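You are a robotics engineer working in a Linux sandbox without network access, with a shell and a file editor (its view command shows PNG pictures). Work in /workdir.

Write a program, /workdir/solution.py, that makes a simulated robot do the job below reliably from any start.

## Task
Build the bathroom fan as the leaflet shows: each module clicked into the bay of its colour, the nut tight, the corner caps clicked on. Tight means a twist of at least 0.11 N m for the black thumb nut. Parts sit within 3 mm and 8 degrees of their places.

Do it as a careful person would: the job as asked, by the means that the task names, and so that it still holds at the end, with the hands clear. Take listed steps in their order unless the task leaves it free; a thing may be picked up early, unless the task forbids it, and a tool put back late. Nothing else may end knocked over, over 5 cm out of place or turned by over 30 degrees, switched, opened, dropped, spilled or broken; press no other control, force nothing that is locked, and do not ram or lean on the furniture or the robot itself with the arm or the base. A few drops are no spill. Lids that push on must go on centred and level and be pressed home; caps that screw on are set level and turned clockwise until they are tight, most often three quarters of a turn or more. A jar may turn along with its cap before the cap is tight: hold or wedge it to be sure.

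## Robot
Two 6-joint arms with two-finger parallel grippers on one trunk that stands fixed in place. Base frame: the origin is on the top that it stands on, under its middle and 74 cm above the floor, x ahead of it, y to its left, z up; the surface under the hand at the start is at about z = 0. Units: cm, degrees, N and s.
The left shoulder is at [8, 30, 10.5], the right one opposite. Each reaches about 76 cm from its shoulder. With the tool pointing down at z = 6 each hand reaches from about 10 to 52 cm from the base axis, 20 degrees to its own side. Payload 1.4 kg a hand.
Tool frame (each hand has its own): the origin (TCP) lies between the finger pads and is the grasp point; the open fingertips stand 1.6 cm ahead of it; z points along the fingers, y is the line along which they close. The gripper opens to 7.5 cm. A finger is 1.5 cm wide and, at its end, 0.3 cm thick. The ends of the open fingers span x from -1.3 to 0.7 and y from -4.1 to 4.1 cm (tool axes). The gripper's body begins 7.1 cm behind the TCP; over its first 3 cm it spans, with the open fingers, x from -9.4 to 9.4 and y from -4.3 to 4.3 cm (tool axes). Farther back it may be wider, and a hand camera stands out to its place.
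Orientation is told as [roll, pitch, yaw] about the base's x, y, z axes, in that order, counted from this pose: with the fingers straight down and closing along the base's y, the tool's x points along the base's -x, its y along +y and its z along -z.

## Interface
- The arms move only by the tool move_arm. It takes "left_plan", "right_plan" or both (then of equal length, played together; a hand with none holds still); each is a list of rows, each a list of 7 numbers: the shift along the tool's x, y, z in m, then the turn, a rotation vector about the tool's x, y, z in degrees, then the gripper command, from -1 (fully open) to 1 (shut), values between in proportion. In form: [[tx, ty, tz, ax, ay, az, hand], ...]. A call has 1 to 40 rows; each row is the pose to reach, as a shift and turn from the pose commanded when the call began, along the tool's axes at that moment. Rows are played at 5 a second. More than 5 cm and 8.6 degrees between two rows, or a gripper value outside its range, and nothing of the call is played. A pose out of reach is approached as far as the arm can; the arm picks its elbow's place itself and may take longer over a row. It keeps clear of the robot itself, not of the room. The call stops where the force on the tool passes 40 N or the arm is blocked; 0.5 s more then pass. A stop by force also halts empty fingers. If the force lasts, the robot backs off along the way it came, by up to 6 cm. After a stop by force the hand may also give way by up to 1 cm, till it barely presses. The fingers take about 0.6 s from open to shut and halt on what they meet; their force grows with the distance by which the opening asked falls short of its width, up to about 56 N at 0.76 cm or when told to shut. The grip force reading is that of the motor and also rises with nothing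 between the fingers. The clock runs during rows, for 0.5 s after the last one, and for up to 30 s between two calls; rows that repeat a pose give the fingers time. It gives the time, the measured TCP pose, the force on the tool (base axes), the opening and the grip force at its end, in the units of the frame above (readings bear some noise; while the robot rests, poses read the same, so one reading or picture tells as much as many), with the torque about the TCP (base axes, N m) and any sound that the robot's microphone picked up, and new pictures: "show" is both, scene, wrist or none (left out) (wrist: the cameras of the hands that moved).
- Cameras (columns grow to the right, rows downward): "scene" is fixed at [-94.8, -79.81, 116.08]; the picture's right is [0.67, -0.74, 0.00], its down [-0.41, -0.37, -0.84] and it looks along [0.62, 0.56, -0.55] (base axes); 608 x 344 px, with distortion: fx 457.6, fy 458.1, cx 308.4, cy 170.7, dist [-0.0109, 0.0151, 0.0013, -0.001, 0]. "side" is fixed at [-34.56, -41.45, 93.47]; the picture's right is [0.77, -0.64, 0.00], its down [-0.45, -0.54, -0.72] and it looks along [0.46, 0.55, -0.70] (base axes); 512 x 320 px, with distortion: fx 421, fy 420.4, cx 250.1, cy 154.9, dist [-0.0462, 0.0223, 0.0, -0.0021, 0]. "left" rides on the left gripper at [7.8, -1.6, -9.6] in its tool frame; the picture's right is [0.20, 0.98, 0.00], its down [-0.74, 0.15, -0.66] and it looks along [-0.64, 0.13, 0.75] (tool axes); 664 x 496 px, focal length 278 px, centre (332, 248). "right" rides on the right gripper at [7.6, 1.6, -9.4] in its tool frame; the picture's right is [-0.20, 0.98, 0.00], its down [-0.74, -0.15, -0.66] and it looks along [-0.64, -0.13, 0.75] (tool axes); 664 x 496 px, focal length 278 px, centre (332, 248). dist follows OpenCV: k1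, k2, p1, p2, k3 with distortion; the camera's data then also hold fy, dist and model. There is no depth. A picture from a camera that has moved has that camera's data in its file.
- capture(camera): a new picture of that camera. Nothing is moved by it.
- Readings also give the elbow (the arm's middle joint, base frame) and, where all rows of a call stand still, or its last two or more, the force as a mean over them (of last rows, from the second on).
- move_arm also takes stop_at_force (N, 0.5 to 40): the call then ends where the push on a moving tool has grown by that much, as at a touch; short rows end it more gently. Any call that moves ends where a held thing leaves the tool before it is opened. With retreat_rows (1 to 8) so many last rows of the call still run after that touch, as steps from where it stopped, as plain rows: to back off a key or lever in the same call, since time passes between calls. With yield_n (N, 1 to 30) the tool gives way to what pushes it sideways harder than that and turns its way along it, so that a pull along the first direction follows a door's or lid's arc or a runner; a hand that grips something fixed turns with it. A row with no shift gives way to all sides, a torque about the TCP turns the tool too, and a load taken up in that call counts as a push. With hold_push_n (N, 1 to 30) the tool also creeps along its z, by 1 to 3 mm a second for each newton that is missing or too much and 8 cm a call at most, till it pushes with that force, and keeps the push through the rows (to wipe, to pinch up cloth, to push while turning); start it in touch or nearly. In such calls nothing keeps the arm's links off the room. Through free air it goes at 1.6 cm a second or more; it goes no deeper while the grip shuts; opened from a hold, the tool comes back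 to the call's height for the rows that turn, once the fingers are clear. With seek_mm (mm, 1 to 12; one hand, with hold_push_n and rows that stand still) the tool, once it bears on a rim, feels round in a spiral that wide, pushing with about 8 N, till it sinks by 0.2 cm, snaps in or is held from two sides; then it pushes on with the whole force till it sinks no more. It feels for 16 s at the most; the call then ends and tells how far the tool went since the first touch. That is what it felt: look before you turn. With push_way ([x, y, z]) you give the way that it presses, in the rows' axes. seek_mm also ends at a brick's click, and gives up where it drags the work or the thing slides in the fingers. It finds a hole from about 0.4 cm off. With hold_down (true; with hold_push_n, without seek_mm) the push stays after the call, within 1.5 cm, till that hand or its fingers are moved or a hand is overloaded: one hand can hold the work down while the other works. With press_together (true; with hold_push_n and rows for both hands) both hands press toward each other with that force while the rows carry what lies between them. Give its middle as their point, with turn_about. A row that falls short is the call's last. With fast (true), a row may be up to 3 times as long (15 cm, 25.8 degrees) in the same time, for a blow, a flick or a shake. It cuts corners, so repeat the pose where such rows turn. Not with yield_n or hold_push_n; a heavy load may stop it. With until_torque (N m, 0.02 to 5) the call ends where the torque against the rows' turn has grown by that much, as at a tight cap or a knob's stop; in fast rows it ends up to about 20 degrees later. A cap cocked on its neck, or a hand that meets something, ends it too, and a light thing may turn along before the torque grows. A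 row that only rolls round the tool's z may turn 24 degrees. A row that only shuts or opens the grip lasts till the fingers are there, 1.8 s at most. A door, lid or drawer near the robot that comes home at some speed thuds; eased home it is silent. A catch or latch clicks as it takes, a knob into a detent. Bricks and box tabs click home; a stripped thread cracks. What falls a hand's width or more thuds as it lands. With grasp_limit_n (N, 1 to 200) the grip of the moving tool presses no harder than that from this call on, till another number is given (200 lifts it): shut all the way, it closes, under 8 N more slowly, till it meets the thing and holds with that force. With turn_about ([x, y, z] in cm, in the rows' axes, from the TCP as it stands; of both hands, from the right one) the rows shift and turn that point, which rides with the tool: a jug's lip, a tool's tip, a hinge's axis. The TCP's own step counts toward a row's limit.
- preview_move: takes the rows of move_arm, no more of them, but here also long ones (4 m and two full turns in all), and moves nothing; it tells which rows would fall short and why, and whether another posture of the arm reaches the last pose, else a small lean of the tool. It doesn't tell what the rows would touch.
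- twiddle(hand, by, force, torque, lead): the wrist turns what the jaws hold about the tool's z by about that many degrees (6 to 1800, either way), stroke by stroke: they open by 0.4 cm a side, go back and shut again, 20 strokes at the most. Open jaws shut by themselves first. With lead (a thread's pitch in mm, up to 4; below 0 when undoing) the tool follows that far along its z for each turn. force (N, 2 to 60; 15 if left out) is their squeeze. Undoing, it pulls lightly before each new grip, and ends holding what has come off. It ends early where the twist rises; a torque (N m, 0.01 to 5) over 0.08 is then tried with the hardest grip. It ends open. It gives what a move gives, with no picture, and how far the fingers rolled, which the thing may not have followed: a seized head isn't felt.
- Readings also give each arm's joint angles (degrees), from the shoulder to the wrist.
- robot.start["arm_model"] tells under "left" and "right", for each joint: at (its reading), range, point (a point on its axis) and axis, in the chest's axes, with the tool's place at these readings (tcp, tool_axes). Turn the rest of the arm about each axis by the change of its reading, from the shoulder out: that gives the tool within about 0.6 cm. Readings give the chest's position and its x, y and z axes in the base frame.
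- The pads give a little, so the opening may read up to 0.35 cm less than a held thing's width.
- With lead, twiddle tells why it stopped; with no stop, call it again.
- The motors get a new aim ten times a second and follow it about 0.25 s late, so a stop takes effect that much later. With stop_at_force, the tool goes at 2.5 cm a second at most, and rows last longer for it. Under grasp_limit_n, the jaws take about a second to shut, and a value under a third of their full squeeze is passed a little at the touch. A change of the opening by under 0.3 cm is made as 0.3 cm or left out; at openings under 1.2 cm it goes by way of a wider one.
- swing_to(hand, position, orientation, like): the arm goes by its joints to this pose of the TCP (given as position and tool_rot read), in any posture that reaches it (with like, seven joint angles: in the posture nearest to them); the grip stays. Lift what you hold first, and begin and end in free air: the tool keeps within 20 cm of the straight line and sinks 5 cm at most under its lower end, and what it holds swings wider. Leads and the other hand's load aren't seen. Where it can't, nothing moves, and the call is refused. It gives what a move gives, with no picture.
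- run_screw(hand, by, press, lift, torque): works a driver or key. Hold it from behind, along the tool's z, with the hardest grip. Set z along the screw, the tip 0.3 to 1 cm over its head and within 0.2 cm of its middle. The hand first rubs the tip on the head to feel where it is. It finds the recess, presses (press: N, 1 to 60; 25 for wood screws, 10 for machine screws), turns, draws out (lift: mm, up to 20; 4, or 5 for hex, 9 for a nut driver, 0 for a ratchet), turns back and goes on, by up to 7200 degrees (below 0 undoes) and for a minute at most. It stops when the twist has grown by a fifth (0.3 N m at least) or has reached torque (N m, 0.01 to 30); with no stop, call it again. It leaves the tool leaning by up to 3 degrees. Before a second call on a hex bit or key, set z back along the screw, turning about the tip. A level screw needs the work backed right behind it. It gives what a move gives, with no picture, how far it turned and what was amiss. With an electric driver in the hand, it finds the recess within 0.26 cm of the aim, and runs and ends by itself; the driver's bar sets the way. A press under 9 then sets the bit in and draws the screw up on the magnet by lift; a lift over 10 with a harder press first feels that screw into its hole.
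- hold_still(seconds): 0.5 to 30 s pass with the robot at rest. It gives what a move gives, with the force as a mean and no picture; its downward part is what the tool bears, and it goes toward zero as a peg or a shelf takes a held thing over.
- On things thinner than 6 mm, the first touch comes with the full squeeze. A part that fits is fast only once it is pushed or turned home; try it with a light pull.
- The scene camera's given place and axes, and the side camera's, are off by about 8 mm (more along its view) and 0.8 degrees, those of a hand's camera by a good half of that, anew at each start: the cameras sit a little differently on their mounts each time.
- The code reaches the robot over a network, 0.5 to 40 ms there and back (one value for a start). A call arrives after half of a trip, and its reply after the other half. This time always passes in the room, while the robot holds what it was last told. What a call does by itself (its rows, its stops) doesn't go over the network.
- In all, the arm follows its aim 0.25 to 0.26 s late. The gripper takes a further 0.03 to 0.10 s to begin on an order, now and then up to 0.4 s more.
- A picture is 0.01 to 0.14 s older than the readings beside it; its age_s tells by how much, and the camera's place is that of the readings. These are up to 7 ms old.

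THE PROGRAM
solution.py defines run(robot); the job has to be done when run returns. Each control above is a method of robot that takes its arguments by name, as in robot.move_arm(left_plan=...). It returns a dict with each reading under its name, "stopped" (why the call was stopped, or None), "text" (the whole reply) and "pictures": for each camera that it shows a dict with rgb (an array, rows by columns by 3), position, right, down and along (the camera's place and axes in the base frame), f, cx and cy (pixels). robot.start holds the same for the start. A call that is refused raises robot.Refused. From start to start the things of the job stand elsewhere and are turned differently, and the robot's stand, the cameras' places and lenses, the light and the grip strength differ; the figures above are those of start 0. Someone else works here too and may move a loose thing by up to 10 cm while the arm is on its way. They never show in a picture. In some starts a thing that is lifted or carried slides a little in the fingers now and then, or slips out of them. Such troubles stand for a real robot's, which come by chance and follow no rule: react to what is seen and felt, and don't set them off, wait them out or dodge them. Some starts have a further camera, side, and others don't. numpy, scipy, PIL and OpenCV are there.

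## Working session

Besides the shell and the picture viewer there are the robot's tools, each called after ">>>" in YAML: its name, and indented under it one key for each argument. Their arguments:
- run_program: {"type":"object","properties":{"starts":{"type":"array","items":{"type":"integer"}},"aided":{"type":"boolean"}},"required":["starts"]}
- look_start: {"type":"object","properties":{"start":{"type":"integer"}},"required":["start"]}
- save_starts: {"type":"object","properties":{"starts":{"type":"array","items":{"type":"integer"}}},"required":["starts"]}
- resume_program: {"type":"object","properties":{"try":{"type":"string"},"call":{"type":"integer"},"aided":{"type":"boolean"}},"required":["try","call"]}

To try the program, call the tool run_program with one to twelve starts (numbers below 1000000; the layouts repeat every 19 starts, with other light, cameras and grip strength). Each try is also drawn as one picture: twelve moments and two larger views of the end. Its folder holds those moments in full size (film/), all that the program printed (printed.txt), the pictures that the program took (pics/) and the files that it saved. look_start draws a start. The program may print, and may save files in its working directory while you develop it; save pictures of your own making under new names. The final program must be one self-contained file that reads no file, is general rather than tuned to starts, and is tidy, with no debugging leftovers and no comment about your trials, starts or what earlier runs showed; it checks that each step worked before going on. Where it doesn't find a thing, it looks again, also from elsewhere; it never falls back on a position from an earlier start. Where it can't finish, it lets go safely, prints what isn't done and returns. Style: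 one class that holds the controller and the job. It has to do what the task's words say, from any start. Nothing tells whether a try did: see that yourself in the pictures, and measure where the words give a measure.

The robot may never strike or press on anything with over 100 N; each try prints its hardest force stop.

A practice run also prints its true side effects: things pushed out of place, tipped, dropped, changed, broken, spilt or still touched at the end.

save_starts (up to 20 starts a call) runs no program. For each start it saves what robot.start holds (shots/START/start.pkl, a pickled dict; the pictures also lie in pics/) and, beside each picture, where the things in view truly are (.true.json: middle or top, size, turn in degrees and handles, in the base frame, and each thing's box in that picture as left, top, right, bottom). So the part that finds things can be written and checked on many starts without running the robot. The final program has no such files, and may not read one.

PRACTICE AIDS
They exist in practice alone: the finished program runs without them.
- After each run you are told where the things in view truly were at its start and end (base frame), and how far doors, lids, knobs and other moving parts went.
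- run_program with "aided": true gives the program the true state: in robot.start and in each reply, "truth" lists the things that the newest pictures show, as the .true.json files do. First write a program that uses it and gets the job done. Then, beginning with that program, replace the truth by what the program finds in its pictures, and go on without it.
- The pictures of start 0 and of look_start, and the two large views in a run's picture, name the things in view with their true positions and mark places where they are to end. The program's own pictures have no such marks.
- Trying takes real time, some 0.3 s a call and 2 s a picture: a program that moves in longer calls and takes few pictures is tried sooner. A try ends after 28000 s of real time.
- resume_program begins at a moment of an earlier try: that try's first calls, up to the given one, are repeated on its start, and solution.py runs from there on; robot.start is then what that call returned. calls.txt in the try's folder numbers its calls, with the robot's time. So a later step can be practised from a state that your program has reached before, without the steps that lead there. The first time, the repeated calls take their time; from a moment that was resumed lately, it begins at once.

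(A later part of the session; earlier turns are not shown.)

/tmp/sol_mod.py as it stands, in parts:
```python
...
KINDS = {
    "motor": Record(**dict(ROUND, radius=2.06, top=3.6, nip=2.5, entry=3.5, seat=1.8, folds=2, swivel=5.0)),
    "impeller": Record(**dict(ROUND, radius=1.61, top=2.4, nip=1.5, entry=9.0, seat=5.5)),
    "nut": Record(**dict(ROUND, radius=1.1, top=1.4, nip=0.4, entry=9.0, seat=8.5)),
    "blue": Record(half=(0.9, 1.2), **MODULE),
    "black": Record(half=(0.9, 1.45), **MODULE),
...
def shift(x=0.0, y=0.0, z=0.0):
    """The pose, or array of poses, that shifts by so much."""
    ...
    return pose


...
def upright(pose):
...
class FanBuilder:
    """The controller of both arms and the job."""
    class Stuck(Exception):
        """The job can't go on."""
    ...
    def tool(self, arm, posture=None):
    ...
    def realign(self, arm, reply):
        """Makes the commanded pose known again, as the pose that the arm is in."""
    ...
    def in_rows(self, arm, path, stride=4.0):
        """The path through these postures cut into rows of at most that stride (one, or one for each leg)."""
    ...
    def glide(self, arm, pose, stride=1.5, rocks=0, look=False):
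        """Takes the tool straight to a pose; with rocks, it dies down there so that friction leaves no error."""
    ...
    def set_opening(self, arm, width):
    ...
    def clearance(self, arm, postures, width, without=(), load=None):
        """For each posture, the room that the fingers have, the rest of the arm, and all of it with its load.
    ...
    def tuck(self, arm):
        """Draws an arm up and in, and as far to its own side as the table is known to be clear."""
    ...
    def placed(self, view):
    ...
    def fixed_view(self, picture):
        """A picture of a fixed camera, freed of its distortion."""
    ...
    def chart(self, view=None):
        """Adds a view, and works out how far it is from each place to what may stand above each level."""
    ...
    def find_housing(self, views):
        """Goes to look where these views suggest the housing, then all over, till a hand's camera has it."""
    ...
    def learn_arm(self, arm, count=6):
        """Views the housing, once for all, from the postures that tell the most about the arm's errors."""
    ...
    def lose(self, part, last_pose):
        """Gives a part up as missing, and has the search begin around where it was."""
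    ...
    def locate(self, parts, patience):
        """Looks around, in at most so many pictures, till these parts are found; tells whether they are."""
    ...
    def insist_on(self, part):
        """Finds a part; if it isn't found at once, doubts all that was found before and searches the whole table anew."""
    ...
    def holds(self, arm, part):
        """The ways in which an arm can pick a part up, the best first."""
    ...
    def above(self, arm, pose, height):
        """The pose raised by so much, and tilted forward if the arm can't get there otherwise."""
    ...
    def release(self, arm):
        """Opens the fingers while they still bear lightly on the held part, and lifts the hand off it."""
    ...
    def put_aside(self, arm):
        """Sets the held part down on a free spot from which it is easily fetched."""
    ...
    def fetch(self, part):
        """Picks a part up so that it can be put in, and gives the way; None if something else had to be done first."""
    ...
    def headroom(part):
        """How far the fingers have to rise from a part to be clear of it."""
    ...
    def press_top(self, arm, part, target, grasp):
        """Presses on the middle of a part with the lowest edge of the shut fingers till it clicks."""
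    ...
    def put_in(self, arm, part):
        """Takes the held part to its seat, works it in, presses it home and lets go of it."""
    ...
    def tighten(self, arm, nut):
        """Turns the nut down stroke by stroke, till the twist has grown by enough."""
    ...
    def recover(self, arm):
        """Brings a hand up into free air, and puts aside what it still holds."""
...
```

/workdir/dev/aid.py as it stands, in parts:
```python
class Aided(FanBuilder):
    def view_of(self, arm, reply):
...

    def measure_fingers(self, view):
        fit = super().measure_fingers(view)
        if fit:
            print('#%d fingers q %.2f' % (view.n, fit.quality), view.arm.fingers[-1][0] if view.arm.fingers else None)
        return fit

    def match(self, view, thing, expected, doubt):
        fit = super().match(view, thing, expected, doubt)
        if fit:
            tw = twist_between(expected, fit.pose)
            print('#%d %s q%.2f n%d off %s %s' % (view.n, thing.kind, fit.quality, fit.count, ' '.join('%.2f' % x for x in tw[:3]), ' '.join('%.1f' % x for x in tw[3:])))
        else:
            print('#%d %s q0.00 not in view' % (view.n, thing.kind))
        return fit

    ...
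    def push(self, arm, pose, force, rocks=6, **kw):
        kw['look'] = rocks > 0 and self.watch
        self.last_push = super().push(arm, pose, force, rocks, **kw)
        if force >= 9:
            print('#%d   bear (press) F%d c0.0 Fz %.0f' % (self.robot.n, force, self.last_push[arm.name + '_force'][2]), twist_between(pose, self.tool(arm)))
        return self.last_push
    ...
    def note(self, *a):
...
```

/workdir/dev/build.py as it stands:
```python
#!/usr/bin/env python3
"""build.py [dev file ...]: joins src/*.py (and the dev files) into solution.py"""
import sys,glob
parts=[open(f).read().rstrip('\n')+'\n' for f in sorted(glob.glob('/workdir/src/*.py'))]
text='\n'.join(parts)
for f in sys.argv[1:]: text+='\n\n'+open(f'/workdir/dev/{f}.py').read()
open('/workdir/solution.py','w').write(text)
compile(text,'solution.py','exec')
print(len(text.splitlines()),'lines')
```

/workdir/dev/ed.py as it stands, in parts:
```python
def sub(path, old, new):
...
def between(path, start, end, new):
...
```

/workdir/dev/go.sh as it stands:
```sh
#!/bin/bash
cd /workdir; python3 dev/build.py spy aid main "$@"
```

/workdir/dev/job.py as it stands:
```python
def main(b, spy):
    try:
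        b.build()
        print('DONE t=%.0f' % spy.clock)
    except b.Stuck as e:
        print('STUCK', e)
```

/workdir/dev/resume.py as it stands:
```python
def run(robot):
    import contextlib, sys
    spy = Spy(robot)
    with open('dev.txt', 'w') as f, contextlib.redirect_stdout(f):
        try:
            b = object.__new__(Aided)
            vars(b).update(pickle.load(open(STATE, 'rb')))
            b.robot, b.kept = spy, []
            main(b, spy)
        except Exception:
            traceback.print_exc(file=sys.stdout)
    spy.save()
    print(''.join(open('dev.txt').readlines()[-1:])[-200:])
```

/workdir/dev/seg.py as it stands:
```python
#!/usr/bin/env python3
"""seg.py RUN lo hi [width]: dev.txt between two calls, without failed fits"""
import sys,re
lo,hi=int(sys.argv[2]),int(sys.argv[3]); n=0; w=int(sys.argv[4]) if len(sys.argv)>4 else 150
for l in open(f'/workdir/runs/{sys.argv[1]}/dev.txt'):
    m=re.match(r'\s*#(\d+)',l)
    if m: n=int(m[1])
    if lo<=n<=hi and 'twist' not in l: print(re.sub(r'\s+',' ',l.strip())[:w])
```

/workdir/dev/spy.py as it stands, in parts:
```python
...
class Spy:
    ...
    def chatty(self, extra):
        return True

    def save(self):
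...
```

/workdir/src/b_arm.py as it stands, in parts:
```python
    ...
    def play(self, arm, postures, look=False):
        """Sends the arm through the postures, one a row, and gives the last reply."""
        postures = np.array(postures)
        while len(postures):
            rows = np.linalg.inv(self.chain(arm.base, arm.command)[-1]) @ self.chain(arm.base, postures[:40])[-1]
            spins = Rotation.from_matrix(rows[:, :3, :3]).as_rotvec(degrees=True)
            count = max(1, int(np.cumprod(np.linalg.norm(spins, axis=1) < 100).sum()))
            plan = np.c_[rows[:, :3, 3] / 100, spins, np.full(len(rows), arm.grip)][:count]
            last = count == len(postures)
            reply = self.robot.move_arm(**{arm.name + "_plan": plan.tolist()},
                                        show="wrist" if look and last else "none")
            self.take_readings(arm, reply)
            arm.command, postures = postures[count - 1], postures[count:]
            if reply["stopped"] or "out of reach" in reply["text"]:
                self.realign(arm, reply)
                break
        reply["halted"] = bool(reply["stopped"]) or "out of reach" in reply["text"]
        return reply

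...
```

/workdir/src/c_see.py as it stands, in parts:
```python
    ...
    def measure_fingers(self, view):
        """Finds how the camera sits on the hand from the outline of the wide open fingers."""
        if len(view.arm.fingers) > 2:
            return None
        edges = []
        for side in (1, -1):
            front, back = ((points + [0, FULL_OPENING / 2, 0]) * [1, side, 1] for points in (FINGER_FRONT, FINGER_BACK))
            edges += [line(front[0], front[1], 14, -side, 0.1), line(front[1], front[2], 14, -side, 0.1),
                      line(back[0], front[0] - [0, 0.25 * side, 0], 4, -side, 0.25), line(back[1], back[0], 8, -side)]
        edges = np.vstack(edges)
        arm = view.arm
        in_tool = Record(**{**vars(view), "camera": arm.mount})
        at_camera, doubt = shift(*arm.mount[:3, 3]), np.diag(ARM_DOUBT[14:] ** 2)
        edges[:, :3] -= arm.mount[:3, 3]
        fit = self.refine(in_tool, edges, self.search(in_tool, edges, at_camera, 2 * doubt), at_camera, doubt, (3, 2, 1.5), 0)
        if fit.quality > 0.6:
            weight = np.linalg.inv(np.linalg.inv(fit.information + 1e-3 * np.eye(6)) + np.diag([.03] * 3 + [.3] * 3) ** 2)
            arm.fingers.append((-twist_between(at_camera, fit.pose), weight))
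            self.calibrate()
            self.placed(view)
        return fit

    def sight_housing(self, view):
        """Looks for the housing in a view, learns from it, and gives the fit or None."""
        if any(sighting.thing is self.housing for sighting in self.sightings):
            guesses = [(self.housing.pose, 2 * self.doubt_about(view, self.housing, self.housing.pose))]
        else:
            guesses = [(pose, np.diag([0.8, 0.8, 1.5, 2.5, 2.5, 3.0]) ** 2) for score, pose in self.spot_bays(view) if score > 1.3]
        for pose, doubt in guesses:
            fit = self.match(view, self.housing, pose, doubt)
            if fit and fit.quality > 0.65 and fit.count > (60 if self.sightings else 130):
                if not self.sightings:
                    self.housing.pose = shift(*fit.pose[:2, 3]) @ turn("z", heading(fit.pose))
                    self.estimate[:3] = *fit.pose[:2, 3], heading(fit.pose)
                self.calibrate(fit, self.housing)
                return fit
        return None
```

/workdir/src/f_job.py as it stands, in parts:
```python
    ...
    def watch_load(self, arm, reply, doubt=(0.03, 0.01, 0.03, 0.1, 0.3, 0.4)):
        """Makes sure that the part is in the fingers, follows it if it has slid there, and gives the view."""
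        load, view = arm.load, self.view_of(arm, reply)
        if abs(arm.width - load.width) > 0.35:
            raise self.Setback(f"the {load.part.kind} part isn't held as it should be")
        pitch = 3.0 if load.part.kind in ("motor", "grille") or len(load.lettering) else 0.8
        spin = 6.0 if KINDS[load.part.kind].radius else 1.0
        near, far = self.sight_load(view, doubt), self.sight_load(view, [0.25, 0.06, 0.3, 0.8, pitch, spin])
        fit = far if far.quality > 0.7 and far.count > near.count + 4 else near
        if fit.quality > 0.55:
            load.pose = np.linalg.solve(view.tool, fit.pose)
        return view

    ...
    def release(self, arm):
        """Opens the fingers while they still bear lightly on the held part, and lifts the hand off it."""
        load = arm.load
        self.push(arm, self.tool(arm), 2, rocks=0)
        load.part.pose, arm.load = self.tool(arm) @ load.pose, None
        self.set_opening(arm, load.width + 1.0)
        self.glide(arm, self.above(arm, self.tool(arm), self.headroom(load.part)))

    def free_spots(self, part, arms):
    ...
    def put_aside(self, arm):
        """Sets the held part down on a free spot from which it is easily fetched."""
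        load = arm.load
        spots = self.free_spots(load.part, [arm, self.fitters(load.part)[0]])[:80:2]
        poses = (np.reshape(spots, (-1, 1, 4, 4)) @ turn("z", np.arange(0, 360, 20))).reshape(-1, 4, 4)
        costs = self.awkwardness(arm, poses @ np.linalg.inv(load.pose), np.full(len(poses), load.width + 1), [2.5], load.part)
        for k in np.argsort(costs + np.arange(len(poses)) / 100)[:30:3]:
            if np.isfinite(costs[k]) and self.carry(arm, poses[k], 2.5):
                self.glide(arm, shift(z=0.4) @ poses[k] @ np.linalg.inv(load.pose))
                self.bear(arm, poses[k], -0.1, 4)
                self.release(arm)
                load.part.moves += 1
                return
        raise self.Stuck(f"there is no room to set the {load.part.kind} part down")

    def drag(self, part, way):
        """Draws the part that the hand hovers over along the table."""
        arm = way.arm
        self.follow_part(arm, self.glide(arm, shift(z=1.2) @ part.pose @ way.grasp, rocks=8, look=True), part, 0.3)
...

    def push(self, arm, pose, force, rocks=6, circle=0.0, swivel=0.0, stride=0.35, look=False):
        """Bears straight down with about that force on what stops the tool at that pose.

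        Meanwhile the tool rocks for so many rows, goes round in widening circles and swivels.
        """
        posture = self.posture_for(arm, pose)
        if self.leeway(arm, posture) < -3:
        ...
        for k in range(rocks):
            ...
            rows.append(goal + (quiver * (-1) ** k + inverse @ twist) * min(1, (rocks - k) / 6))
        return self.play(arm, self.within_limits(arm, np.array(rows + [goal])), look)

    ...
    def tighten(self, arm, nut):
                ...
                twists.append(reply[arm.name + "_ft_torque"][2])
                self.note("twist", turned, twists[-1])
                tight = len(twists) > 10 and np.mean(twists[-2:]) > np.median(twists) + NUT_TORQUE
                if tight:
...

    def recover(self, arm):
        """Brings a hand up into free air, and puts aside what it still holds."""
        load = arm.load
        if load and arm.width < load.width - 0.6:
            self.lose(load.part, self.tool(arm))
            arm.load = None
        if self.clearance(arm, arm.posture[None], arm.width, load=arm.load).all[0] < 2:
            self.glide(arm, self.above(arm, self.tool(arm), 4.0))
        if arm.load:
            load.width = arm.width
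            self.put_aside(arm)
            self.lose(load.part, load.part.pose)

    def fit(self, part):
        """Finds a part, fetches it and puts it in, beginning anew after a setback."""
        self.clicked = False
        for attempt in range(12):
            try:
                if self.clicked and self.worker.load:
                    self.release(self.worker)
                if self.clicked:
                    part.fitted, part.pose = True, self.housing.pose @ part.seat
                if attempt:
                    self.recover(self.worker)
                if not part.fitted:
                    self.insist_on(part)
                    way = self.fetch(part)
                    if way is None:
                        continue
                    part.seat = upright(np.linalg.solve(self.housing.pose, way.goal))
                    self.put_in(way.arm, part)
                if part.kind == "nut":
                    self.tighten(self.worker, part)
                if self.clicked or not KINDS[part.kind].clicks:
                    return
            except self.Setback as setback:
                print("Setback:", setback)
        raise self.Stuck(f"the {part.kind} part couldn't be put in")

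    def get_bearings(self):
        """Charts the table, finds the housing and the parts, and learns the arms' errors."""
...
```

```bash
cd /workdir && python3 dev/seg.py 034_start21 431 464 150 | grep -v ' q[01]\.[0-9][0-9] n' ; echo; python3 dev/seg.py 034_start34 471 531 150 | grep -v ' q[01]\.[0-9][0-9] n'; echo; python3 dev/seg.py 034_start36 524 552 150;  echo; python3 dev/seg.py 034_start13 610 625 150
```

```text
#431 ===== pick blue left cost 5.4 tilt 15 w 3.4 t=803 [38.84 -7.78] -> [26.56 18.93 7.4 ]
#444 bear blue h0.15 F2 c0.0 -> Fz 2 at [0.06 0.11 0.3 ] ('true h 0.5', -89.0, 1)
#445 rim correction [ 0.12 -0.02 -0.19]
#448 bear blue h0.15 F2 c0.0 -> Fz 4 at [ 0.01 -0.02 0.21] ('true h 0.2', -89.0, 1)
#449 bear blue h0.30 F3 c0.2 -> Fz 5 at [-0.01 -0.08 0.22] ('true h 0.2', -89.0, 1)
#450 bear blue h0.30 F3 c0.5 -> Fz 4 at [-0.01 -0.07 0.22] ('true h 0.2', -89.0, 1)
#451 bear (press) F9 c0.0 Fz 11 [ 0.03 -0.03 0.17 -0.2 -0.2 -0.1 ]
#452 bear (press) F14 c0.0 Fz 17 [ 0.04 0.03 0.16 -0.1 -0.1 -0.07]
#453 bear (press) F19 c0.0 Fz 21 [0.02 0.05 0.04 0. 0.1 0.05]
#454 bear (press) F24 c0.0 Fz 22 [-0.12 0.07 -0.22 0.41 0.59 -0.05]
#462 bear (press) F12 c0.0 Fz 14 [-0.17 0.02 0.03 -0.17 0.6 -0.15]
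#463 move_arm: heard: snap
#463 bear (press) F19 c0.0 Fz 19 [-0.12 0. -0.09 -0.17 0.6 -0.15]
#464 ===== pick black left cost 0.2 tilt 0 w 3.4 t=889 [28.35 8.72] -> [26.6 31.17 7.4 ]

#471 ===== pick orange left cost 7.8 tilt 25 w 3.4 t=846 [46.12 -5. ] -> [20.59 24.93 7.4 ]
Setback: the orange part has moved
#474 ===== pick orange left cost 7.8 tilt 25 w 3.4 t=852 [45.09 -6.61] -> [20.59 24.93 7.4 ]
#487 bear orange h0.15 F2 c0.0 -> Fz 6 at [0.1 0.12 0.41] ('true h 0.5', -90.0, 1)
#488 rim correction [ 0.04 -0.01 -0.06]
#491 bear orange h0.15 F2 c0.0 -> Fz 5 at [-0.03 0.05 0.32] ('true h 0.3', -90.0, 1)
#492 bear orange h0.30 F3 c0.2 -> Fz 5 at [-0.07 0.03 0.32] ('true h 0.3', -90.0, 1)
#493 bear orange h0.30 F3 c0.5 -> Fz 4 at [-0.04 -0.01 0.28] ('true h 0.3', -90.0, 2)
#494 bear (press) F9 c0.0 Fz 13 [-0.01 -0.03 0.24 -0.25 0.1 0.16]
#495 bear (press) F14 c0.0 Fz 16 [-0.04 0.05 0.11 -0.05 0.28 0.47]
#496 bear (press) F19 c0.0 Fz 21 [-0.05 0.06 0.07 0.06 0.54 0.45]
#497 bear (press) F24 c0.0 Fz 24 [-0.19 0.07 -0.08 0.27 0.9 0.48]
#505 bear (press) F12 c0.0 Fz 13 [-0.09 0.13 -0.05 0.31 0.53 0.34]
#506 move_arm: heard: snap
#506 bear (press) F19 c0.0 Fz 19 [-0.14 0.16 -0.16 0.41 0.62 0.3 ]
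#507 ===== pick green left cost 0.9 tilt 0 w 3.4 t=935 [30.33 -3.27] -> [32.83 24.94 7.4 ]
#520 bear green h0.15 F2 c0.0 -> Fz 4 at [ 0.12 -0.05 0.33] ('true h 0.5', -90.0, 0)
#521 rim correction [ 0.08 -0.02 -0.12]
#524 bear green h0.15 F2 c0.0 -> Fz 2 at [ 0.04 -0.02 0.08] ('true h 0.1', -90.0, 2)
#525 bear (press) F9 c0.0 Fz 10 [-0.03 -0.01 -0.03 0. 0.23 -0.11]
#526 bear (press) F14 c0.0 Fz 14 [-0.06 -0.08 -0.12 -0.1 0.14 -0.31]
#527 bear (press) F19 c0.0 Fz 19 [-0.06 -0.01 -0.16 -0.09 0.54 -0.12]
#528 bear (press) F24 c0.0 Fz 23 [-0.23 -0.02 -0.32 0.03 0.93 -0.22]
#530 move_arm: heard: snap
#531 ===== pick grille left cost 0.2 tilt 0 w 5.5 t=988 [34.81 47.15] -> [26.71 24.94 7.6 ]

#529 green q1.00 n61 off -0.03 0.22 0.02 -0.0 0.0 0.3
#526 ===== pick green left cost 1.6 tilt 0 w 3.4 t=1001 [ 19.68 -13.1 ] -> [32.79 24.95 7.4 ]
#532 green q0.98 n60 off 0.12 0.04 0.02 -0.0 0.0 -0.0
#533 green q0.93 n57 off -0.03 -0.03 0.00 -0.1 0.0 -0.3
#534 green q0.90 n55 off 0.02 0.01 0.02 -0.0 0.0 -0.0
#536 green q1.00 n31 off 0.00 -0.01 0.00 -0.5 0.4 0.3
#536 green q1.00 n31 off -0.00 -0.01 0.01 -0.5 0.5 0.3
Setback: no clear way leads to the housing
#539 green q1.00 n72 off 0.00 -0.00 -0.00 0.0 -0.0 -0.1
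#539 green q1.00 n72 off 0.01 0.00 -0.01 -0.0 -0.4 -0.2
#541 bear green h-0.10 F4 c0.0 -> Fz 4 at [ 0.25 -0.28 -0.13] ('true h -7.4', 80.0, 0)
#547 survey left [105. -22. 110. 80. -13. -11.] cam [ 3. 38. 25.] miss ['green']
#547 green q0.53 n33 off -1.04 1.30 0.04 -0.0 -0.0 -6.7
#547 green q0.46 n28 off 0.37 1.08 0.03 0.0 -0.0 37.3
#547 green q0.97 n59 off 0.16 1.14 0.02 -0.0 -0.0 20.8
#547 green q0.97 n59 off 0.15 1.14 0.02 -0.0 -0.0 -9.1
#547 green q0.93 n57 off 0.09 1.13 0.03 -0.1 0.2 -37.2
#547 green q0.48 n30 off -1.04 1.32 0.04 -0.0 -0.0 22.4
#549 survey left [ 83. -11. 121. 57. -12. 1.] cam [ 9. 43. 17.] miss ['green']
#549 green q0.36 n22 off 0.76 -0.22 0.01 -0.0 -0.0 25.9
#549 green q0.70 n39 off 0.46 0.82 0.02 -0.0 -0.0 49.6
#549 green q0.96 n51 off -0.00 0.90 0.02 -0.1 -0.0 20.1
#549 green q0.96 n51 off -0.00 0.90 0.02 -0.1 -0.0 -9.9
#549 green q0.55 n28 off -0.29 2.14 0.02 -0.0 0.0 -39.7
#549 green q0.17 n7 off -1.23 2.86 0.02 0.0 -0.0 -19.7
FOUND green q0.96 err [0.05 0.11] z 0.02 yaw err 0.1
#552 green q1.00 n61 off -0.27 -0.06 0.01 -0.1 -0.4 0.1
#549 ===== pick green left cost 0.8 tilt 0 w 3.4 t=1046 [ 6.5 57.15] -> [32.79 24.96 7.4 ]

#610 bear grille h0.00 F8 c0.0 -> Fz 6 at [-0.03 -0.07 -0.3 ] ('true h 0.0', 0.0, 0)
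#616 cap q0.91 n53 off -0.75 -1.07 0.06 -0.0 -0.1 0.0
#613 ===== pick cap left cost 10.1 tilt 25 w 3.2 t=1229 [ 39.67 -15.46] -> [20.02 31.64 9.8 ]
Setback: a pose is out of reach
#619 cap q0.86 n50 off 0.14 0.06 0.02 -0.1 -0.1 0.0
#617 ===== pick cap left cost 11.1 tilt 30 w 3.2 t=1236 [ 38.92 -16.52] -> [20.02 31.64 9.8 ]
#622 cap q0.84 n49 off 0.03 -0.16 0.01 0.1 0.0 0.0
#623 cap q0.86 n50 off 0.03 -0.09 0.01 0.0 0.0 -0.0
#624 cap q0.88 n51 off -0.02 0.05 -0.06 0.0 0.0 -0.0
```

```bash
cd /workdir && for d in runs/03[34]*; do python3 - $d <<'E'
import sys,numpy as np
t=[l.split() for l in open(sys.argv[1]+'/dev.txt') if ' twist ' in l]
if t:
    v=np.array([float(x[3]) for x in t]); print(sys.argv[1][5:], t[-1][2], 'med %.2f sd %.3f max-before %.2f'%(np.median(v),v[:-6].std(),v[:-6].max()), v[-7:])
E
done; cat src/d_chart.py src/e_find.py
```

```text
033_start10 2210 med 0.06 sd 0.024 max-before 0.12 [0.05 0.05 0.09 0.12 0.15 0.28 0.37]
033_start11 2200 med 0.06 sd 0.023 max-before 0.14 [ 0.07 -0.04  0.06  0.08  0.16  0.24  0.36]
033_start15 2210 med 0.05 sd 0.023 max-before 0.11 [0.03 0.05 0.05 0.14 0.17 0.28 0.39]
033_start17 2210 med 0.06 sd 0.022 max-before 0.10 [0.06 0.05 0.09 0.09 0.17 0.29 0.34]
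033_start6 2210 med 0.06 sd 0.023 max-before 0.11 [0.08 0.07 0.05 0.09 0.17 0.22 0.32]
033_start7 2200 med 0.06 sd 0.024 max-before 0.13 [0.04 0.09 0.08 0.05 0.12 0.2  0.31]
033_start8 2210 med 0.06 sd 0.023 max-before 0.14 [0.08 0.06 0.09 0.14 0.19 0.26 0.29]
034_start12 2210 med 0.05 sd 0.024 max-before 0.13 [0.05 0.06 0.07 0.12 0.18 0.27 0.35]
034_start13 2210 med 0.06 sd 0.022 max-before 0.13 [0.09 0.08 0.06 0.12 0.17 0.27 0.29]
034_start14 2210 med 0.06 sd 0.025 max-before 0.12 [0.04 0.06 0.08 0.12 0.14 0.22 0.34]
034_start16 2210 med 0.06 sd 0.022 max-before 0.11 [0.09 0.07 0.08 0.12 0.14 0.26 0.32]
034_start18 2200 med 0.06 sd 0.024 max-before 0.12 [0.08 0.05 0.07 0.06 0.21 0.24 0.31]
034_start21 2210 med 0.05 sd 0.022 max-before 0.11 [0.06 0.09 0.05 0.11 0.14 0.28 0.36]
034_start34 2210 med 0.05 sd 0.023 max-before 0.11 [0.06 0.05 0.12 0.11 0.15 0.25 0.26]
034_start36 2200 med 0.06 sd 0.022 max-before 0.11 [0.04 0.08 0.04 0.07 0.09 0.21 0.32]
    # ------------------------------------------------------------------ charting the table

    def overhead(self, view, layers, height, step=1):
        """A picture, or layers made from it, as it falls on the map at that height; zero outside of it."""
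        size = step * CELL
        to_world = np.array([[0, size, MAP_CORNER[0]], [size, 0, MAP_CORNER[1]], [0, 0, height], [0, 0, 1]])
        lens = np.array([[view.f, 0, view.centre[0]], [0, view.f, view.centre[1]], [0, 0, 1]])
        mapping = lens @ np.linalg.inv(view.camera)[:3] @ to_world
        rows, columns = np.indices([count // step for count in MAP_SHAPE], np.float32)
        x, y, depth = np.float32(mapping[:, 0, None, None] * columns + mapping[:, 1, None, None] * rows
                                 + mapping[:, 2, None, None])
        x[depth < 1] = -1e4
        return cv2.remap(layers, x / np.maximum(depth, 1), y / np.maximum(depth, 1), cv2.INTER_LINEAR)

    def on_chart(self, layer, points):
        return self.sample(np.float32(layer), (points[..., :2] - MAP_CORNER)[..., ::-1])

    def past_hand(self, view):
        """Which pixels of a view don't show the hand or its load."""
        clear = np.ones(view.rgb.shape[:2], np.uint8)
        solids = self.hand_solids(view.width) if view.arm else []
        if view.arm and view.load:
            solids += [carried(view.load.pose, block_corners(block)) for block in BLOCKS[view.load.part.kind]]
        for corners in solids:
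            outline = np.clip(self.pixels(view, carried(view.tool, corners)), -1e4, 1e4).astype(np.int32)
            cv2.fillConvexPoly(clear, cv2.convexHull(outline), 0)
        return cv2.erode(clear, disc(5)) > 0

    def find_table(self, view):
        """Notes in a view which pixels show bare table: smooth patches of the tint that known table has."""
        view.tints = cv2.transform(np.log(cv2.GaussianBlur(view.rgb, (0, 0), 1.0) + 6), TINTS)
        view.clear = self.past_hand(view)
        slopes = np.dstack([cv2.Sobel(view.tints, -1, k, 1 - k, scale=1 / 8) * np.float32([1, 2, 3]) for k in (0, 1)])
        rows, columns = np.indices(view.clear.shape)
        rays = np.dstack([columns - view.centre[0], rows - view.centre[1], 0 * rows + view.f]) @ view.camera[:3, :3].T
        rays /= np.linalg.norm(rays, axis=2, keepdims=True)
        ground = view.camera[:3, 3] - rays * view.camera[2, 3] / np.minimum(rays[..., 2:], -0.35)
        smooth = view.clear & (np.linalg.norm(slopes, axis=2) < 0.045) & (rays[..., 2] < -0.35)
        known = self.on_chart(self.table, ground) > 0.9 if view.arm else np.linalg.norm(ground - [16, 0, 0], axis=2) < 24
        known &= smooth & (np.abs(view.tints[..., 1] - 0.19) < 0.11)
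        tint = np.median(view.tints[known], 0) if known.sum() > 500 else None
        if view.arm:
            if known.sum() > 15000 or view.arm.table_tint is None:
                view.arm.table_tint = tint
            tint = view.arm.table_tint
        view.table, view.table_tint = np.zeros(smooth.shape, np.float32), tint
        if tint is not None:
            bright, green, warm = np.moveaxis(view.tints - tint, 2, 0)
            alike = (smooth & (bright > -1.3) & (green + 0.25 * np.maximum(bright, 0) > -0.06) & (green < 0.2)
                     & (view.tints[..., 1] > 0.04) & (np.abs(warm) < 0.04 + np.maximum(green, 0)))
            _, patches = cv2.connectedComponents(cv2.morphologyEx(np.uint8(alike), cv2.MORPH_OPEN, disc(2)), connectivity=4)
            sizes, overlaps, greens = (np.bincount(patches.ravel(), layer.ravel()) for layer in (alike, known, view.tints[..., 1]))
            good = (overlaps > np.clip(0.25 * sizes, 60, 2500)) | (sizes > view.f) & (greens > max(tint[1] - 0.025, 0.12) * sizes)
            view.table = np.float32(good[patches] & (patches > 0))

    def chart(self, view=None):
        """Adds a view, and works out how far it is from each place to what may stand above each level."""
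        if view is not None:
            self.find_table(view)
            self.surveys.append(Record(**{**vars(view), "rgb": None, "image": None, "tints": None, "spent": True}))
        blocked = np.ones((len(LEVELS),) + CHART.shape[:2], np.uint8)
        for survey in self.surveys:
            blur = self.vagueness(self.placed(survey).arm) if survey.arm else 0.015 * survey.camera[2, 3] + 1
            for k, level in enumerate(LEVELS):
                if level < survey.camera[2, 3] - 4:
                    blocked[k:] &= 1 - cv2.erode(np.uint8(self.overhead(survey, survey.table, level, 4) > 0.7), disc(blur))
        self.table = blocked[0] == 0
        blocked &= self.block_distance(self.obstacles(), np.dstack([CHART, 0 * self.table])) > 1.5
        for arm in self.arms:
            blocked[2:] &= np.linalg.norm(CHART - arm.base[:2, 3], axis=2) > 15
        self.margins = []
        for layer, least in zip(blocked, (0, 1.5, 3.5, 3.5)):
            layer = cv2.morphologyEx(layer, cv2.MORPH_OPEN, disc(least))
            outside, inside = (cv2.distanceTransform(mask, cv2.DIST_L2, 5) for mask in (1 - layer, layer))
            self.margins.append(np.where(layer, 0.5 - inside, outside - 0.5))

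    def unexplored_distance(self, points):
        """How far points are from the unexplored parts, taken as sheer walls and as slopes like the leaflet's."""
        beside = [self.on_chart(margin, points) for margin in self.margins]
        height = points[..., 2]
        sheer = np.min([np.where((aside > 0) & (height > top), np.hypot(aside, height - top), np.maximum(aside, height - top))
                        for aside, top in zip(beside[1:], LEVELS[2:] + (np.inf,))], 0)
        return sheer, np.max([sheer, height - TALLEST, (height + 1.4 * beside[2]) / 1.72], 0)
    # ------------------------------------------------------------------ choosing views

    def lookouts(self, arm, count=24000):
        """A wide choice of postures to take pictures from."""
        low, high = [-140, 14, 7, -12, -25, -110], [140, 54, 36, 35, 25, 110]
        bearing, out, up, tilt, lean, roll = np.random.default_rng(0).uniform(low, high, (count, 6)).T
        bends = np.tile(self.in_plane(arm, *(values[:count // 24] for values in (out, up, tilt))), (24, 1))
        postures = np.c_[bearing, bends, lean, roll]
        return postures[self.leeway(arm, postures) > 4]

    def in_free_view(self, arm, postures, points):
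        """For each posture, which of the points the camera sees past the open hand, and from how far."""
        tool = self.tool(arm, postures)
        eye = (tool @ self.true_mount(arm))[:, None, :3, 3]
        rays = np.float32(points - eye) @ np.float32(tool[:, :3, :3])
        ahead, aside = (np.degrees(np.arctan2(sign * rays[..., k], rays[..., 2])) for k, sign in ((0, -1), (1, arm.side)))
        free = (ahead > 4) & (aside > -38) & (aside < 42) & ((ahead < 33) | (ahead < 50) & (np.abs(aside - 8) < 14))
        distance = np.linalg.norm(rays, axis=-1)
        return free & (eye[..., 2] - points[..., 2] > 0.55 * distance), distance

    def vagueness(self, arm):
        """How far the hand may be from where it is believed to be."""
        return 2.0 / (1 + sum(sighting.view.arm is arm for sighting in self.sightings))

    def safest(self, arm, postures):
        """Those of the postures, not looked from before, that keep clear of all, or else nearest to the known."""
        for survey in self.surveys:
            if survey.arm is arm and survey.spent:
                postures = postures[np.abs(postures - survey.posture).max(1) > 12]
        if not len(postures):
            return postures
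        room = self.clearance(arm, postures, FULL_OPENING)
        wary = np.where(room.all > 2 + self.vagueness(arm), room.wary, -np.inf)
        return postures[wary > min(1.5, max(np.sort(wary)[-12:][0], -12))]

    def view_from(self, arm, postures):
        """Takes a picture from the first of the postures that the arm can get to; None if there is none."""
        self.engage(arm)
        if arm.grip > -1:
            self.set_opening(arm, FULL_OPENING)
        for posture in postures[:8]:
            reply = self.travel(arm, posture, look=True)
            if reply is not None:
                return self.view_of(arm, reply)
        return None

    def facing(self, arm, point, nearest, farthest):
        """Safe postures from which the camera sees a point from so far, past what stands on the table."""
        free, distance = self.in_free_view(arm, arm.lookouts, point[None])
        postures = arm.lookouts[(free & (distance > nearest) & (distance < farthest))[:, 0]][:900]
        eyes = (self.tool(arm, postures) @ self.true_mount(arm))[:, None, :3, 3]
        lines = point + (eyes - point) * np.linspace(0.25, 0.9, 10)[:, None]
        trunk = np.array([(*arm.base[:2, 3], 0, 0, 0, 4.6, 30.0)])
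        return self.safest(arm, postures[self.block_distance(np.vstack([self.obstacles(), trunk]), lines).min(1) > 1.5])

    def arms_near(self, point):
        """The arms, the one that is handier for that point first."""
        return sorted(self.arms, key=lambda arm: max(np.linalg.norm(arm.base[:2, 3] - point[:2]), 42) - 6 * (arm is self.worker))

    def explore(self):
        """Takes the picture that shows most of what is still worth a look; None if nothing is."""
        from_table = cv2.distanceTransform(np.uint8(~self.table), cv2.DIST_L2, 3)
        worth = self.curiosity * np.where(self.table, 0.1, np.exp(-from_table / 8))
        if self.housing.pose is not None:
            worth *= np.exp(-np.linalg.norm(CHART - self.housing.pose[:2, 3], axis=2) / 40)
        points = np.dstack([CHART, 0 * worth])
        worth = cv2.blur(worth * (self.block_distance(self.obstacles(), points) > 0), (3, 3))[1::3, 1::3]
        points, worth = points[1::3, 1::3][worth > 1e-3], worth[worth > 1e-3]
        options = []
        for arm in self.arms:
            postures = self.safest(arm, arm.lookouts[len(self.surveys) % 7::7])
            free, distance = self.in_free_view(arm, postures, points)
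            gains = (free & (distance < 44)) @ worth * (1 if arm is self.worker else 0.25)
            gains /= 1 + np.abs(postures - arm.posture).max(1, initial=0) / 300
            options.append((gains.max(initial=0), arm, postures[np.argsort(-gains)]))
        for gain, arm, postures in sorted(options, key=lambda option: -option[0]):
            view = self.view_from(arm, postures) if gain > 0.03 else None
            if view:
                return view
        return None

    def take_in(self, view):
        """Charts what a view shows, and looks for the parts in it."""
        self.chart(view)
        free, distance = self.in_free_view(view.arm, view.posture[None], np.dstack([CHART, 0 * self.table]).reshape(-1, 3))
        near = (distance < 48).reshape(self.table.shape)
        self.curiosity[near & free.reshape(near.shape)] *= 0.3
        self.curiosity[near & (self.overhead(view, view.table, 0, 4) > 0.7)] *= 0.2
        if self.sightings:
            self.notice(view)

    # ------------------------------------------------------------------ finding the housing

    def spot_bays(self, view, heights=(-3.0, 0.0, 3.0)):
        """The likeliest poses of the housing, judged by the colours of its bays."""
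        found = []
        for height in heights:
            image = cv2.blur(self.overhead(view, view.rgb, PLATE + height, 2), (2, 2))
            colours = image / (cv2.dilate(image, np.ones((9, 9))) + 10)
            likeness = {name: np.maximum(1 - np.linalg.norm(colours - np.float32(colour), axis=2) / 0.5, 0)
                        * (0.3 if name == "black" else 1) * image.any(2) for name, colour in BAY_COLOURS.items()}
            for yaw in range(0, 360, 6):
                places = carried(turn("z", yaw), np.array([[*BAYS[name], 0] for name in likeness]))[:, :2]
                score = sum(np.roll(layer, -np.round(place / (2 * CELL)).astype(int), (0, 1))
                            for layer, place in zip(likeness.values(), places))
                best = np.array(np.unravel_index(np.argmax(score), score.shape))
                found.append((score.max(), shift(*(MAP_CORNER + (best - 0.5) * 2 * CELL), height) @ turn("z", yaw)))
        return sorted(found, key=lambda entry: -entry[0])[:3]

    def find_housing(self, views):
        """Goes to look where these views suggest the housing, then all over, till a hand's camera has it."""
        hints = sorted((self.spot_bays(view, [0.0])[0] for view in views), key=lambda hint: -hint[0])
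        places = [pose[:3, 3] + [0, 0, PLATE] for score, pose in hints[:2] if score > 0.9]
        for attempt in range(24):
            view = None
            if attempt < 2 * len(places):
                place = places[attempt // 2]
                arm = self.arms_near(place)[0]
                postures = self.facing(arm, place, 22, 36)
                view = self.view_from(arm, postures[np.argsort(np.abs(postures - arm.posture).max(1))])
            view = view or self.explore()
            if view is None:
                break
            self.measure_fingers(view)
            found = self.sight_housing(view)
            self.take_in(view)
            if found:
                return
        raise self.Stuck("the housing wasn't found")

    def learn_arm(self, arm, count=6):
        """Views the housing, once for all, from the postures that tell the most about the arm's errors."""
        for _ in range(0 if arm.known else count):
            self.engage(arm)
            postures, worth = self.facing(arm, self.housing.pose[:3, 3] + [0, 0, PLATE + 1], 14, 34)[:200], []
            for posture in postures:
                view = self.placed(Record(arm=arm, posture=posture))
                noise = self.sensitivity(view, self.housing.pose[:3, 3])[1] + np.diag([0.03] * 3 + [0.15] * 3) ** 2
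                doubt = self.doubt_about(view, self.housing, self.housing.pose)
                worth.append(np.linalg.slogdet(doubt + noise)[1] - np.linalg.slogdet(noise)[1]
                             - np.abs(posture - arm.posture).max() / 100)
            view = self.view_from(arm, postures[np.argsort(worth)[::-1]])
            if view is None:
                break
            self.measure_fingers(view)
            self.sight_housing(view)
            self.take_in(view)
        arm.known = True

    # ------------------------------------------------------------------ finding the parts

    def spot_parts(self, view, kinds):
        """Leads to loose parts: patches of a part's colours and size that have bare table around them."""
        if view.table_tint is None:
            return []
        bright, green, warm = np.moveaxis(view.tints - view.table_tint, 2, 0)
        plain = (green < -0.05) & (np.abs(warm) < 0.12)
        colours = {"blue": (warm < -0.25) & (green < 0.1), "green": (green > 0.2) & (np.abs(warm) < 0.15), "orange": warm > 0.25,
                   "black": plain & (bright < -0.55), "grey": plain & (bright > -1.2), "white": plain & (bright > 0)}
        leads, eye, off_table = [], view.camera[:3, 3], view.clear & (view.table == 0)
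        for kind in kinds:
            names, core, rim = LOOKS[kind]
            step, height = 1 + (core > 1.5), 0.55 * KINDS[kind].top
            alike = [colours[name] & off_table for name in names.split()]
            layers = self.overhead(view, np.float32(np.dstack([view.clear, np.any(alike, 0), alike[0], view.table])), height, step)
            inner, middle, outer = (cv2.filter2D(layers, -1, np.float32(disc(radius / CELL / step))) * (CELL * step) ** 2 / np.pi
                                    for radius in (core, rim, rim + 1))
            inner, ring = inner / np.maximum(inner[..., :1], 0.8 * core ** 2), (outer - middle) / np.maximum((outer - middle)[..., :1], 1.4 * rim)
            score = inner[..., 1] * np.minimum(middle[..., 2] / 0.3, 1) - ring[..., 1] - np.maximum(0.6 - ring[..., 3], 0) * (core < 5)
            score = cv2.GaussianBlur(score, (0, 0), 0.3 * core / CELL / step)
            for cell in np.argwhere((score > 0.3) & (score == cv2.dilate(score, disc(rim / CELL / step)))):
                point = np.r_[MAP_CORNER + cell * CELL * step, height]
                sight_line = point + (eye - point) * np.linspace(0, 0.9, 40)[:, None]
                if np.linalg.norm(eye - point) < min(55, 2.6 * eye[2]) and self.block_distance(self.obstacles(), sight_line).min() > 0:
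                    leads.append(Record(kind=kind, pose=shift(*point[:2]), score=score[tuple(cell)], visits=0, fitted=False))
        return sorted(leads, key=lambda lead: -lead.score)

    def sight_part(self, view, part, slack, yaws=(0,)):
        """Looks for a loose part within about so far of its pose, turned by these yaws; gives the fit or None."""
        slope, play = self.sensitivity(view, part.pose[:3, 3])
        doubt = np.diag(slope @ self.covariance @ slope.T + play)
        doubt = np.diag(np.r_[slack ** 2, slack ** 2, doubt[2:5], min(12 * slack, 12) ** 2])
        standing = shift(z=-part.pose[2, 3]) @ upright(part.pose)
        fits = [fit for fit in (self.match(view, part, standing @ turn("z", yaw), doubt) for yaw in yaws) if fit]
        fit = max(fits, key=lambda fit: fit.quality, default=None)
        if fit and part.kind == "motor" and len(yaws) > 1:
            fit = self.match(view, part, self.turned_to_lugs(view, fit.pose), doubt * np.diag([0.1, 0.1, 1, 1, 1, 0.1]))
        return fit if fit and fit.quality > 0.6 else None

    def place_part(self, part, fit):
        relative = np.linalg.solve(fit.view.camera, fit.pose)
        self.calibrate(fit, part)
        part.pose = upright(self.placed(fit.view).camera @ relative)

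    def missing(self, kind):
        return [part for part in self.parts if part.kind == kind and part.pose is None]

    def is_bare(self, view, pose):
        """Whether a view shows nothing but table around a place."""
        around = np.vstack([arc([0, 0, 0.7], radius, 10)[:, :3] for radius in (0.4, 0.8, 1 + self.vagueness(view.arm))])
        pixels = self.pixels(view, carried(pose, around))
        return self.in_frame(view, pixels).all() and self.sample(view.table, pixels).min() > 0.9

    def is_taken(self, pose):
        """Whether something known stands at a place."""
        return self.block_distance(self.obstacles(), pose[None, :3, 3])[0] < 0.3

    def notice(self, view):
        """Forgets the parts whose places are bare, and follows up what looks like a missing one."""
        for part in self.parts:
            if part.pose is not None and not part.fitted and self.is_bare(view, part.pose):
                self.lose(part, part.pose)
        for lead in self.spot_parts(view, [kind for kind in KINDS if self.missing(kind)]):
            if not self.missing(lead.kind) or self.is_taken(lead.pose):
                continue
            fit = self.sight_part(view, lead, 0.9, np.arange(0, 360 / KINDS[lead.kind].folds, 90 if lead.kind == "motor" else 30))
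            if fit is None:
                continue
            near = np.linalg.norm(fit.pose[:3, 3] - view.camera[:3, 3]) < 27 + 12 * (lead.kind == "grille")
            if near and fit.quality > 0.75 and (fit.share > 0.7 or fit.count > 100):
                self.place_part(self.missing(lead.kind)[0], fit)
                continue
            lead.pose, lead.score = shift(*fit.pose[:2, 3]), lead.score * fit.quality
            twins = [old for old in self.leads if old.kind == lead.kind and np.linalg.norm(old.pose - lead.pose) < 2]
            lead.visits = max((old.visits for old in twins), default=0)
            self.leads = [old for old in self.leads if not any(old is twin for twin in twins)] + [lead]
        self.leads = [lead for lead in self.leads if not self.is_taken(lead.pose) and not self.is_bare(view, lead.pose)]

    def lose(self, part, last_pose):
        """Gives a part up as missing, and has the search begin around where it was."""
        part.pose = None
        self.curiosity += 0.2 + 30 * np.exp(-(np.linalg.norm(CHART - last_pose[:2, 3], axis=2) / 12) ** 2)

    def follow_lead(self, kinds, least):
        """Takes a close picture of the best lead to one of these kinds that scores so much; None if there is none."""
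        for lead in sorted(self.leads, key=lambda lead: -lead.score / 2 ** lead.visits):
            if lead.kind in kinds and lead.score / 2 ** lead.visits > least:
                lead.visits += 1
                point = lead.pose[:3, 3] + [0, 0, 1]
                for arm in self.arms_near(point):
                    postures = self.facing(arm, point, *((22, 34) if lead.kind == "grille" else (14, 24)))
                    view = self.view_from(arm, postures[np.argsort(np.abs(postures - arm.posture).max(1))])
                    if view:
                        return view
        return None

    def locate(self, parts, patience):
        """Looks around, in at most so many pictures, till these parts are found; tells whether they are."""
        for count in range(patience):
            kinds = {part.kind for part in parts if part.pose is None}
            view = kinds and (self.follow_lead(kinds, 0.15 if count % 3 == 2 else 0.35) or self.explore() or self.follow_lead(kinds, 0.04))
            if not view:
                break
            self.take_in(view)
        return all(part.pose is not None for part in parts)

    def insist_on(self, part):
        """Finds a part; if it isn't found at once, doubts all that was found before and searches the whole table anew."""
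        if self.locate([part], 30):
            return
        self.curiosity, self.leads = self.curiosity + 1, []
        for survey in self.surveys:
            survey.spent = False
        for other in self.parts:
            if other.pose is not None and not other.fitted and other.kind not in ("motor", "impeller", "grille"):
                self.lose(other, other.pose)
        if not self.locate([part], 50):
            raise self.Stuck(f"the {part.kind} part wasn't found")
```

```bash
cd /workdir/dev && cat ed.py spy.py && cat > /tmp/e1.py <<'E'
from ed import *
sub(F,"far.count > near.count + 4 else near","far.count > 1.45 * near.count else near")
sub(B,'''        postures = np.array(postures)
        while len(postures):
            rows = np.linalg.inv''','''        postures = np.vstack([self.in_rows(arm, leg, 4.8) for leg in zip([arm.command, *postures], postures)])
        while len(postures):
            rows = np.linalg.inv''')
sub(F,"swivel=0.0, stride=0.35, look=False):","swivel=0.0, stride=0.35):")
sub(F,"np.array(rows + [goal])), look)","np.array(rows + [goal])))")
sub(F,'''                self.note("twist", turned, twists[-1])\n''','')
sub(C,'''        if len(view.arm.fingers) > 2:
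            return None
''','''        if len(view.arm.fingers) > 2:
            return
''')
sub(C,'''            self.placed(view)
        return fit
''','''            self.placed(view)
''')
sub(C,"learns from it, and gives the fit or None.","learns from it, and tells whether it is seen.")
sub(C,'''                return fit
        return None''','''                return True
        return False''')
sub(F,'''        self.release(arm)
        part.fitted, part.pose = True, self.housing.pose @ part.seat
        for _ in range(3):
            if shape.clicks and not self.clicked:
                self.press_top(arm, part, target, grasp)
        if shape.clicks and not self.clicked:
            raise self.Stuck(f"the {part.kind} part doesn't click")
''','''        part.fitted = True
        self.release(arm)
        for _ in range(3):
            if shape.clicks and not self.clicked:
                self.press_top(arm, part, target, grasp)
''')
sub(F,'''        load = arm.load
        self.push(arm, self.tool(arm), 2, rocks=0)
        load.part.pose, arm.load = self.tool(arm) @ load.pose, None
        self.set_opening(arm, load.width + 1.0)
        self.glide(arm, self.above(arm, self.tool(arm), self.headroom(load.part)))
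''','''        load, part = arm.load, arm.load.part
        self.push(arm, self.tool(arm), 2, rocks=0)
        part.pose, arm.load = self.housing.pose @ part.seat if part.fitted else self.tool(arm) @ load.pose, None
        self.set_opening(arm, load.width + 1.0)
        self.glide(arm, self.above(arm, self.tool(arm), self.headroom(part)))
''')
s=open(F).read()
i=s.index("    def recover(self, arm):")
s=s[:i]+'''    def recover(self, arm):
        """Brings a hand up into free air, and puts aside what it still holds."""
        load = arm.load
        if load and (self.clicked or load.part.fitted):
            load.part.fitted = True
            self.release(arm)
        elif load and arm.width < load.width - 0.6:
            self.lose(load.part, self.tool(arm))
            arm.load = None
        elif not load and arm.grip == 1 and arm.width > 0.5:
            self.set_opening(arm, arm.width + 1.0)
        if self.clearance(arm, arm.posture[None], arm.width, load=arm.load).all[0] < 2:
            self.glide(arm, self.above(arm, self.tool(arm), 4.0))
        if arm.load:
            load.width = arm.width
            self.put_aside(arm)
            self.lose(load.part, load.part.pose)

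    def persist(self, step, *arguments):
        """Repeats a step till it tells that it has worked, and recovers from each setback on the way."""
        for attempt in range(12):
            try:
                if attempt:
                    self.recover(self.worker)
                if step(*arguments):
                    return
            except (self.Setback, self.robot.Refused) as setback:
                print("Setback:", setback)
        raise self.Stuck("there were too many setbacks")

    def get_bearings(self):
        """Charts the table, finds the housing and the parts, and learns the errors of the arm at work."""
        pictures, views = self.robot.start["pictures"], []
        if not self.surveys:
            for name in pictures.keys() & FIXED_CAMERAS:
                views.append(self.fixed_view(pictures[name]))
            for view in views + [self.view_of(arm, self.robot.start) for arm in self.arms]:
                self.chart(view)
            for arm in self.arms:
                self.realign(arm, self.robot.start)
        for arm in self.arms:
            self.tuck(arm)
        for name in pictures.keys() & FIXED_CAMERAS:
            views.append(self.fixed_view(self.robot.capture(camera=name)["pictures"][name]))
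            self.chart(views[-1])
        self.find_housing(views)
        self.learn_arm(self.worker)
        self.locate(self.parts, 40)
        return True

    def fit(self, part):
        """Finds a part, fetches it and makes it fast; gives False if something else had to be done first."""
        if not part.fitted:
            self.clicked = False
            self.insist_on(part)
            way = self.fetch(part)
            if way is None:
                return False
            part.seat = upright(np.linalg.solve(self.housing.pose, way.goal))
            self.put_in(way.arm, part)
        if part.kind == "nut":
            self.tighten(self.worker, part)
        if KINDS[part.kind].clicks and not self.clicked:
            raise self.Stuck(f"the {part.kind} part doesn't click")
        return True

    def set_down(self, arm):
        """Lowers what a hand holds on whatever lies under it, and lets go of it."""
        for _ in range(40 if arm.load else 0):
            height = self.tool(arm)[2, 3]
            self.push(arm, shift(z=-0.8) @ self.tool(arm), 0, rocks=0)
            if self.tool(arm)[2, 3] > height - 0.3:
                return self.release(arm)

    def build(self):
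        """Does the job as far as it can be done, leaves the hands empty and clear, and reports."""
        steps = list(self.parts)
        try:
            self.persist(self.get_bearings)
            while steps:
                self.persist(self.fit, steps[0])
                del steps[0]
        except self.Stuck as trouble:
            print("Stopped:", trouble)
        for step in (self.recover, self.set_down, self.tuck):
            try:
                step(self.worker)
            except (self.Stuck, self.Setback, self.robot.Refused) as trouble:
                print("While withdrawing:", trouble)
        print("Not done: " + ", ".join(part.kind for part in steps) if steps else "The fan is built.")
'''
s=s.replace('for name in pictures.keys() & FIXED_CAMERAS:','for name in fixed:').replace('''        pictures, views = self.robot.start["pictures"], []
''','''        pictures, views = self.robot.start["pictures"], []
        fixed = [name for name in ("scene", "side") if name in pictures]
''').replace('''            for name in fixed:
                views.append(self.fixed_view(pictures[name]))
''','''            views = [self.fixed_view(pictures[name]) for name in fixed]
''')
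open(F,'w').write(s)
open('/workdir/src/g_run.py','w').write('''
def run(robot):
    FanBuilder(robot).build()
''')
A='/workdir/dev/aid.py'
between(A,"    def measure_fingers(self, view):","    def match(","") if False else None
s=open(A).read()
i=s.index("    def measure_fingers"); j=s.index("    def match(")
s=s[:i]+s[j:]
s=s.replace("        kw['look'] = rocks > 0 and self.watch\n","")
s=s.replace("        if force >= 9:\n","        if kw.get('stride') == 2.0:\n            print('#%d twist 0' % self.robot.n, self.last_push[arm.name + '_ft_torque'][2])\n        if force >= 9:\n")
open(A,'w').write(s)
open('/workdir/dev/job.py','w').write('''def main(b, spy):
    b.build()
    print('DONE t=%.0f' % spy.clock if all(p.fitted for p in b.parts) else 'STUCK')
''')
E
python3 - < /tmp/e1.py && ./go.sh job
```

```text
def sub(path, old, new):
    path = '/workdir/' + path
    s = open(path).read(); assert s.count(old) == 1, (path, old[:70], s.count(old)); open(path, 'w').write(s.replace(old, new))
def between(path, start, end, new):
    path = '/workdir/' + path
    s = open(path).read(); assert s.count(start) == 1, (path, start, s.count(start)); a = s.index(start)
    b = s.index(end, a + 1) if end else len(s)
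    open(path, 'w').write(s[:a] + new + s[b:])
H, I, B, C, D, E, F = ('src/%s.py' % n for n in 'a_head a_init b_arm c_see d_chart e_find f_job'.split())
import pickle, time, traceback
np.set_printoptions(precision=2, suppress=True, linewidth=220)
NAMES = {'fan motor': 'motor', 'grey impeller': 'impeller', 'fan grille': 'grille', 'green timer module': 'green',
         'orange terminal block': 'orange', 'black capacitor': 'black', 'blue damp sensor': 'blue',
         'black thumb nut': 'nut', 'grey corner cap': 'cap', 'fan housing': 'housing'}


class Spy:
    def __init__(self, robot):
        self.robot, self.start, self.Refused, self.n = robot, robot.start, robot.Refused, 0
        self.log = [('start', {}, self.strip(robot.start))]
        self.truth, self.clock = robot.start.get('truth'), 0
        self.housing0 = (self.true('housing') or [None])[0]

    @staticmethod
    def strip(reply):
        out = dict(reply)
        out['pictures'] = {k: {a: b for a, b in p.items() if a != 'rgb'} for k, p in (reply.get('pictures') or {}).items()}
        return out

    def __getattr__(self, name):
        def call(**kw):
            self.n += 1
            try:
                reply = getattr(self.robot, name)(**kw)
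            except self.Refused as e:
                self.log.append((name, kw, str(e)))
                print('  #%d REFUSED %s %s' % (self.n, name, str(e)[:200]))
                raise
            self.log.append((name, kw, self.strip(reply)))
            self.clock = reply.get('clock', self.clock)
            if reply.get('truth'):
                self.truth = reply['truth']
                self.housing0 = self.housing0 or (self.true('housing') or [None])[0]
            extra = [l for l in reply['text'].splitlines() if not l.startswith(('clock', 'left_', 'right_', 'chest', 'picture', 'head pan', 'left joints allow', 'right joints allow'))]
            if name not in ('capture', 'preview_move') and any(l.strip() for l in extra) and self.chatty(extra):
                print('  #%d %s: %s' % (self.n, name, ' | '.join(extra)[:400]))
            return reply
        return call

    def chatty(self, extra):
        return True

    def save(self):
        pickle.dump(self.log, open('log.pkl', 'wb'))

    def true(self, kind):
        return [t for t in self.truth or [] if NAMES.get(t['name']) == kind]Traceback (most recent call last):
  File "<stdin>", line 48, in <module>
FileNotFoundError: [Errno 2] No such file or directory: 'src/f_job.py'
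```

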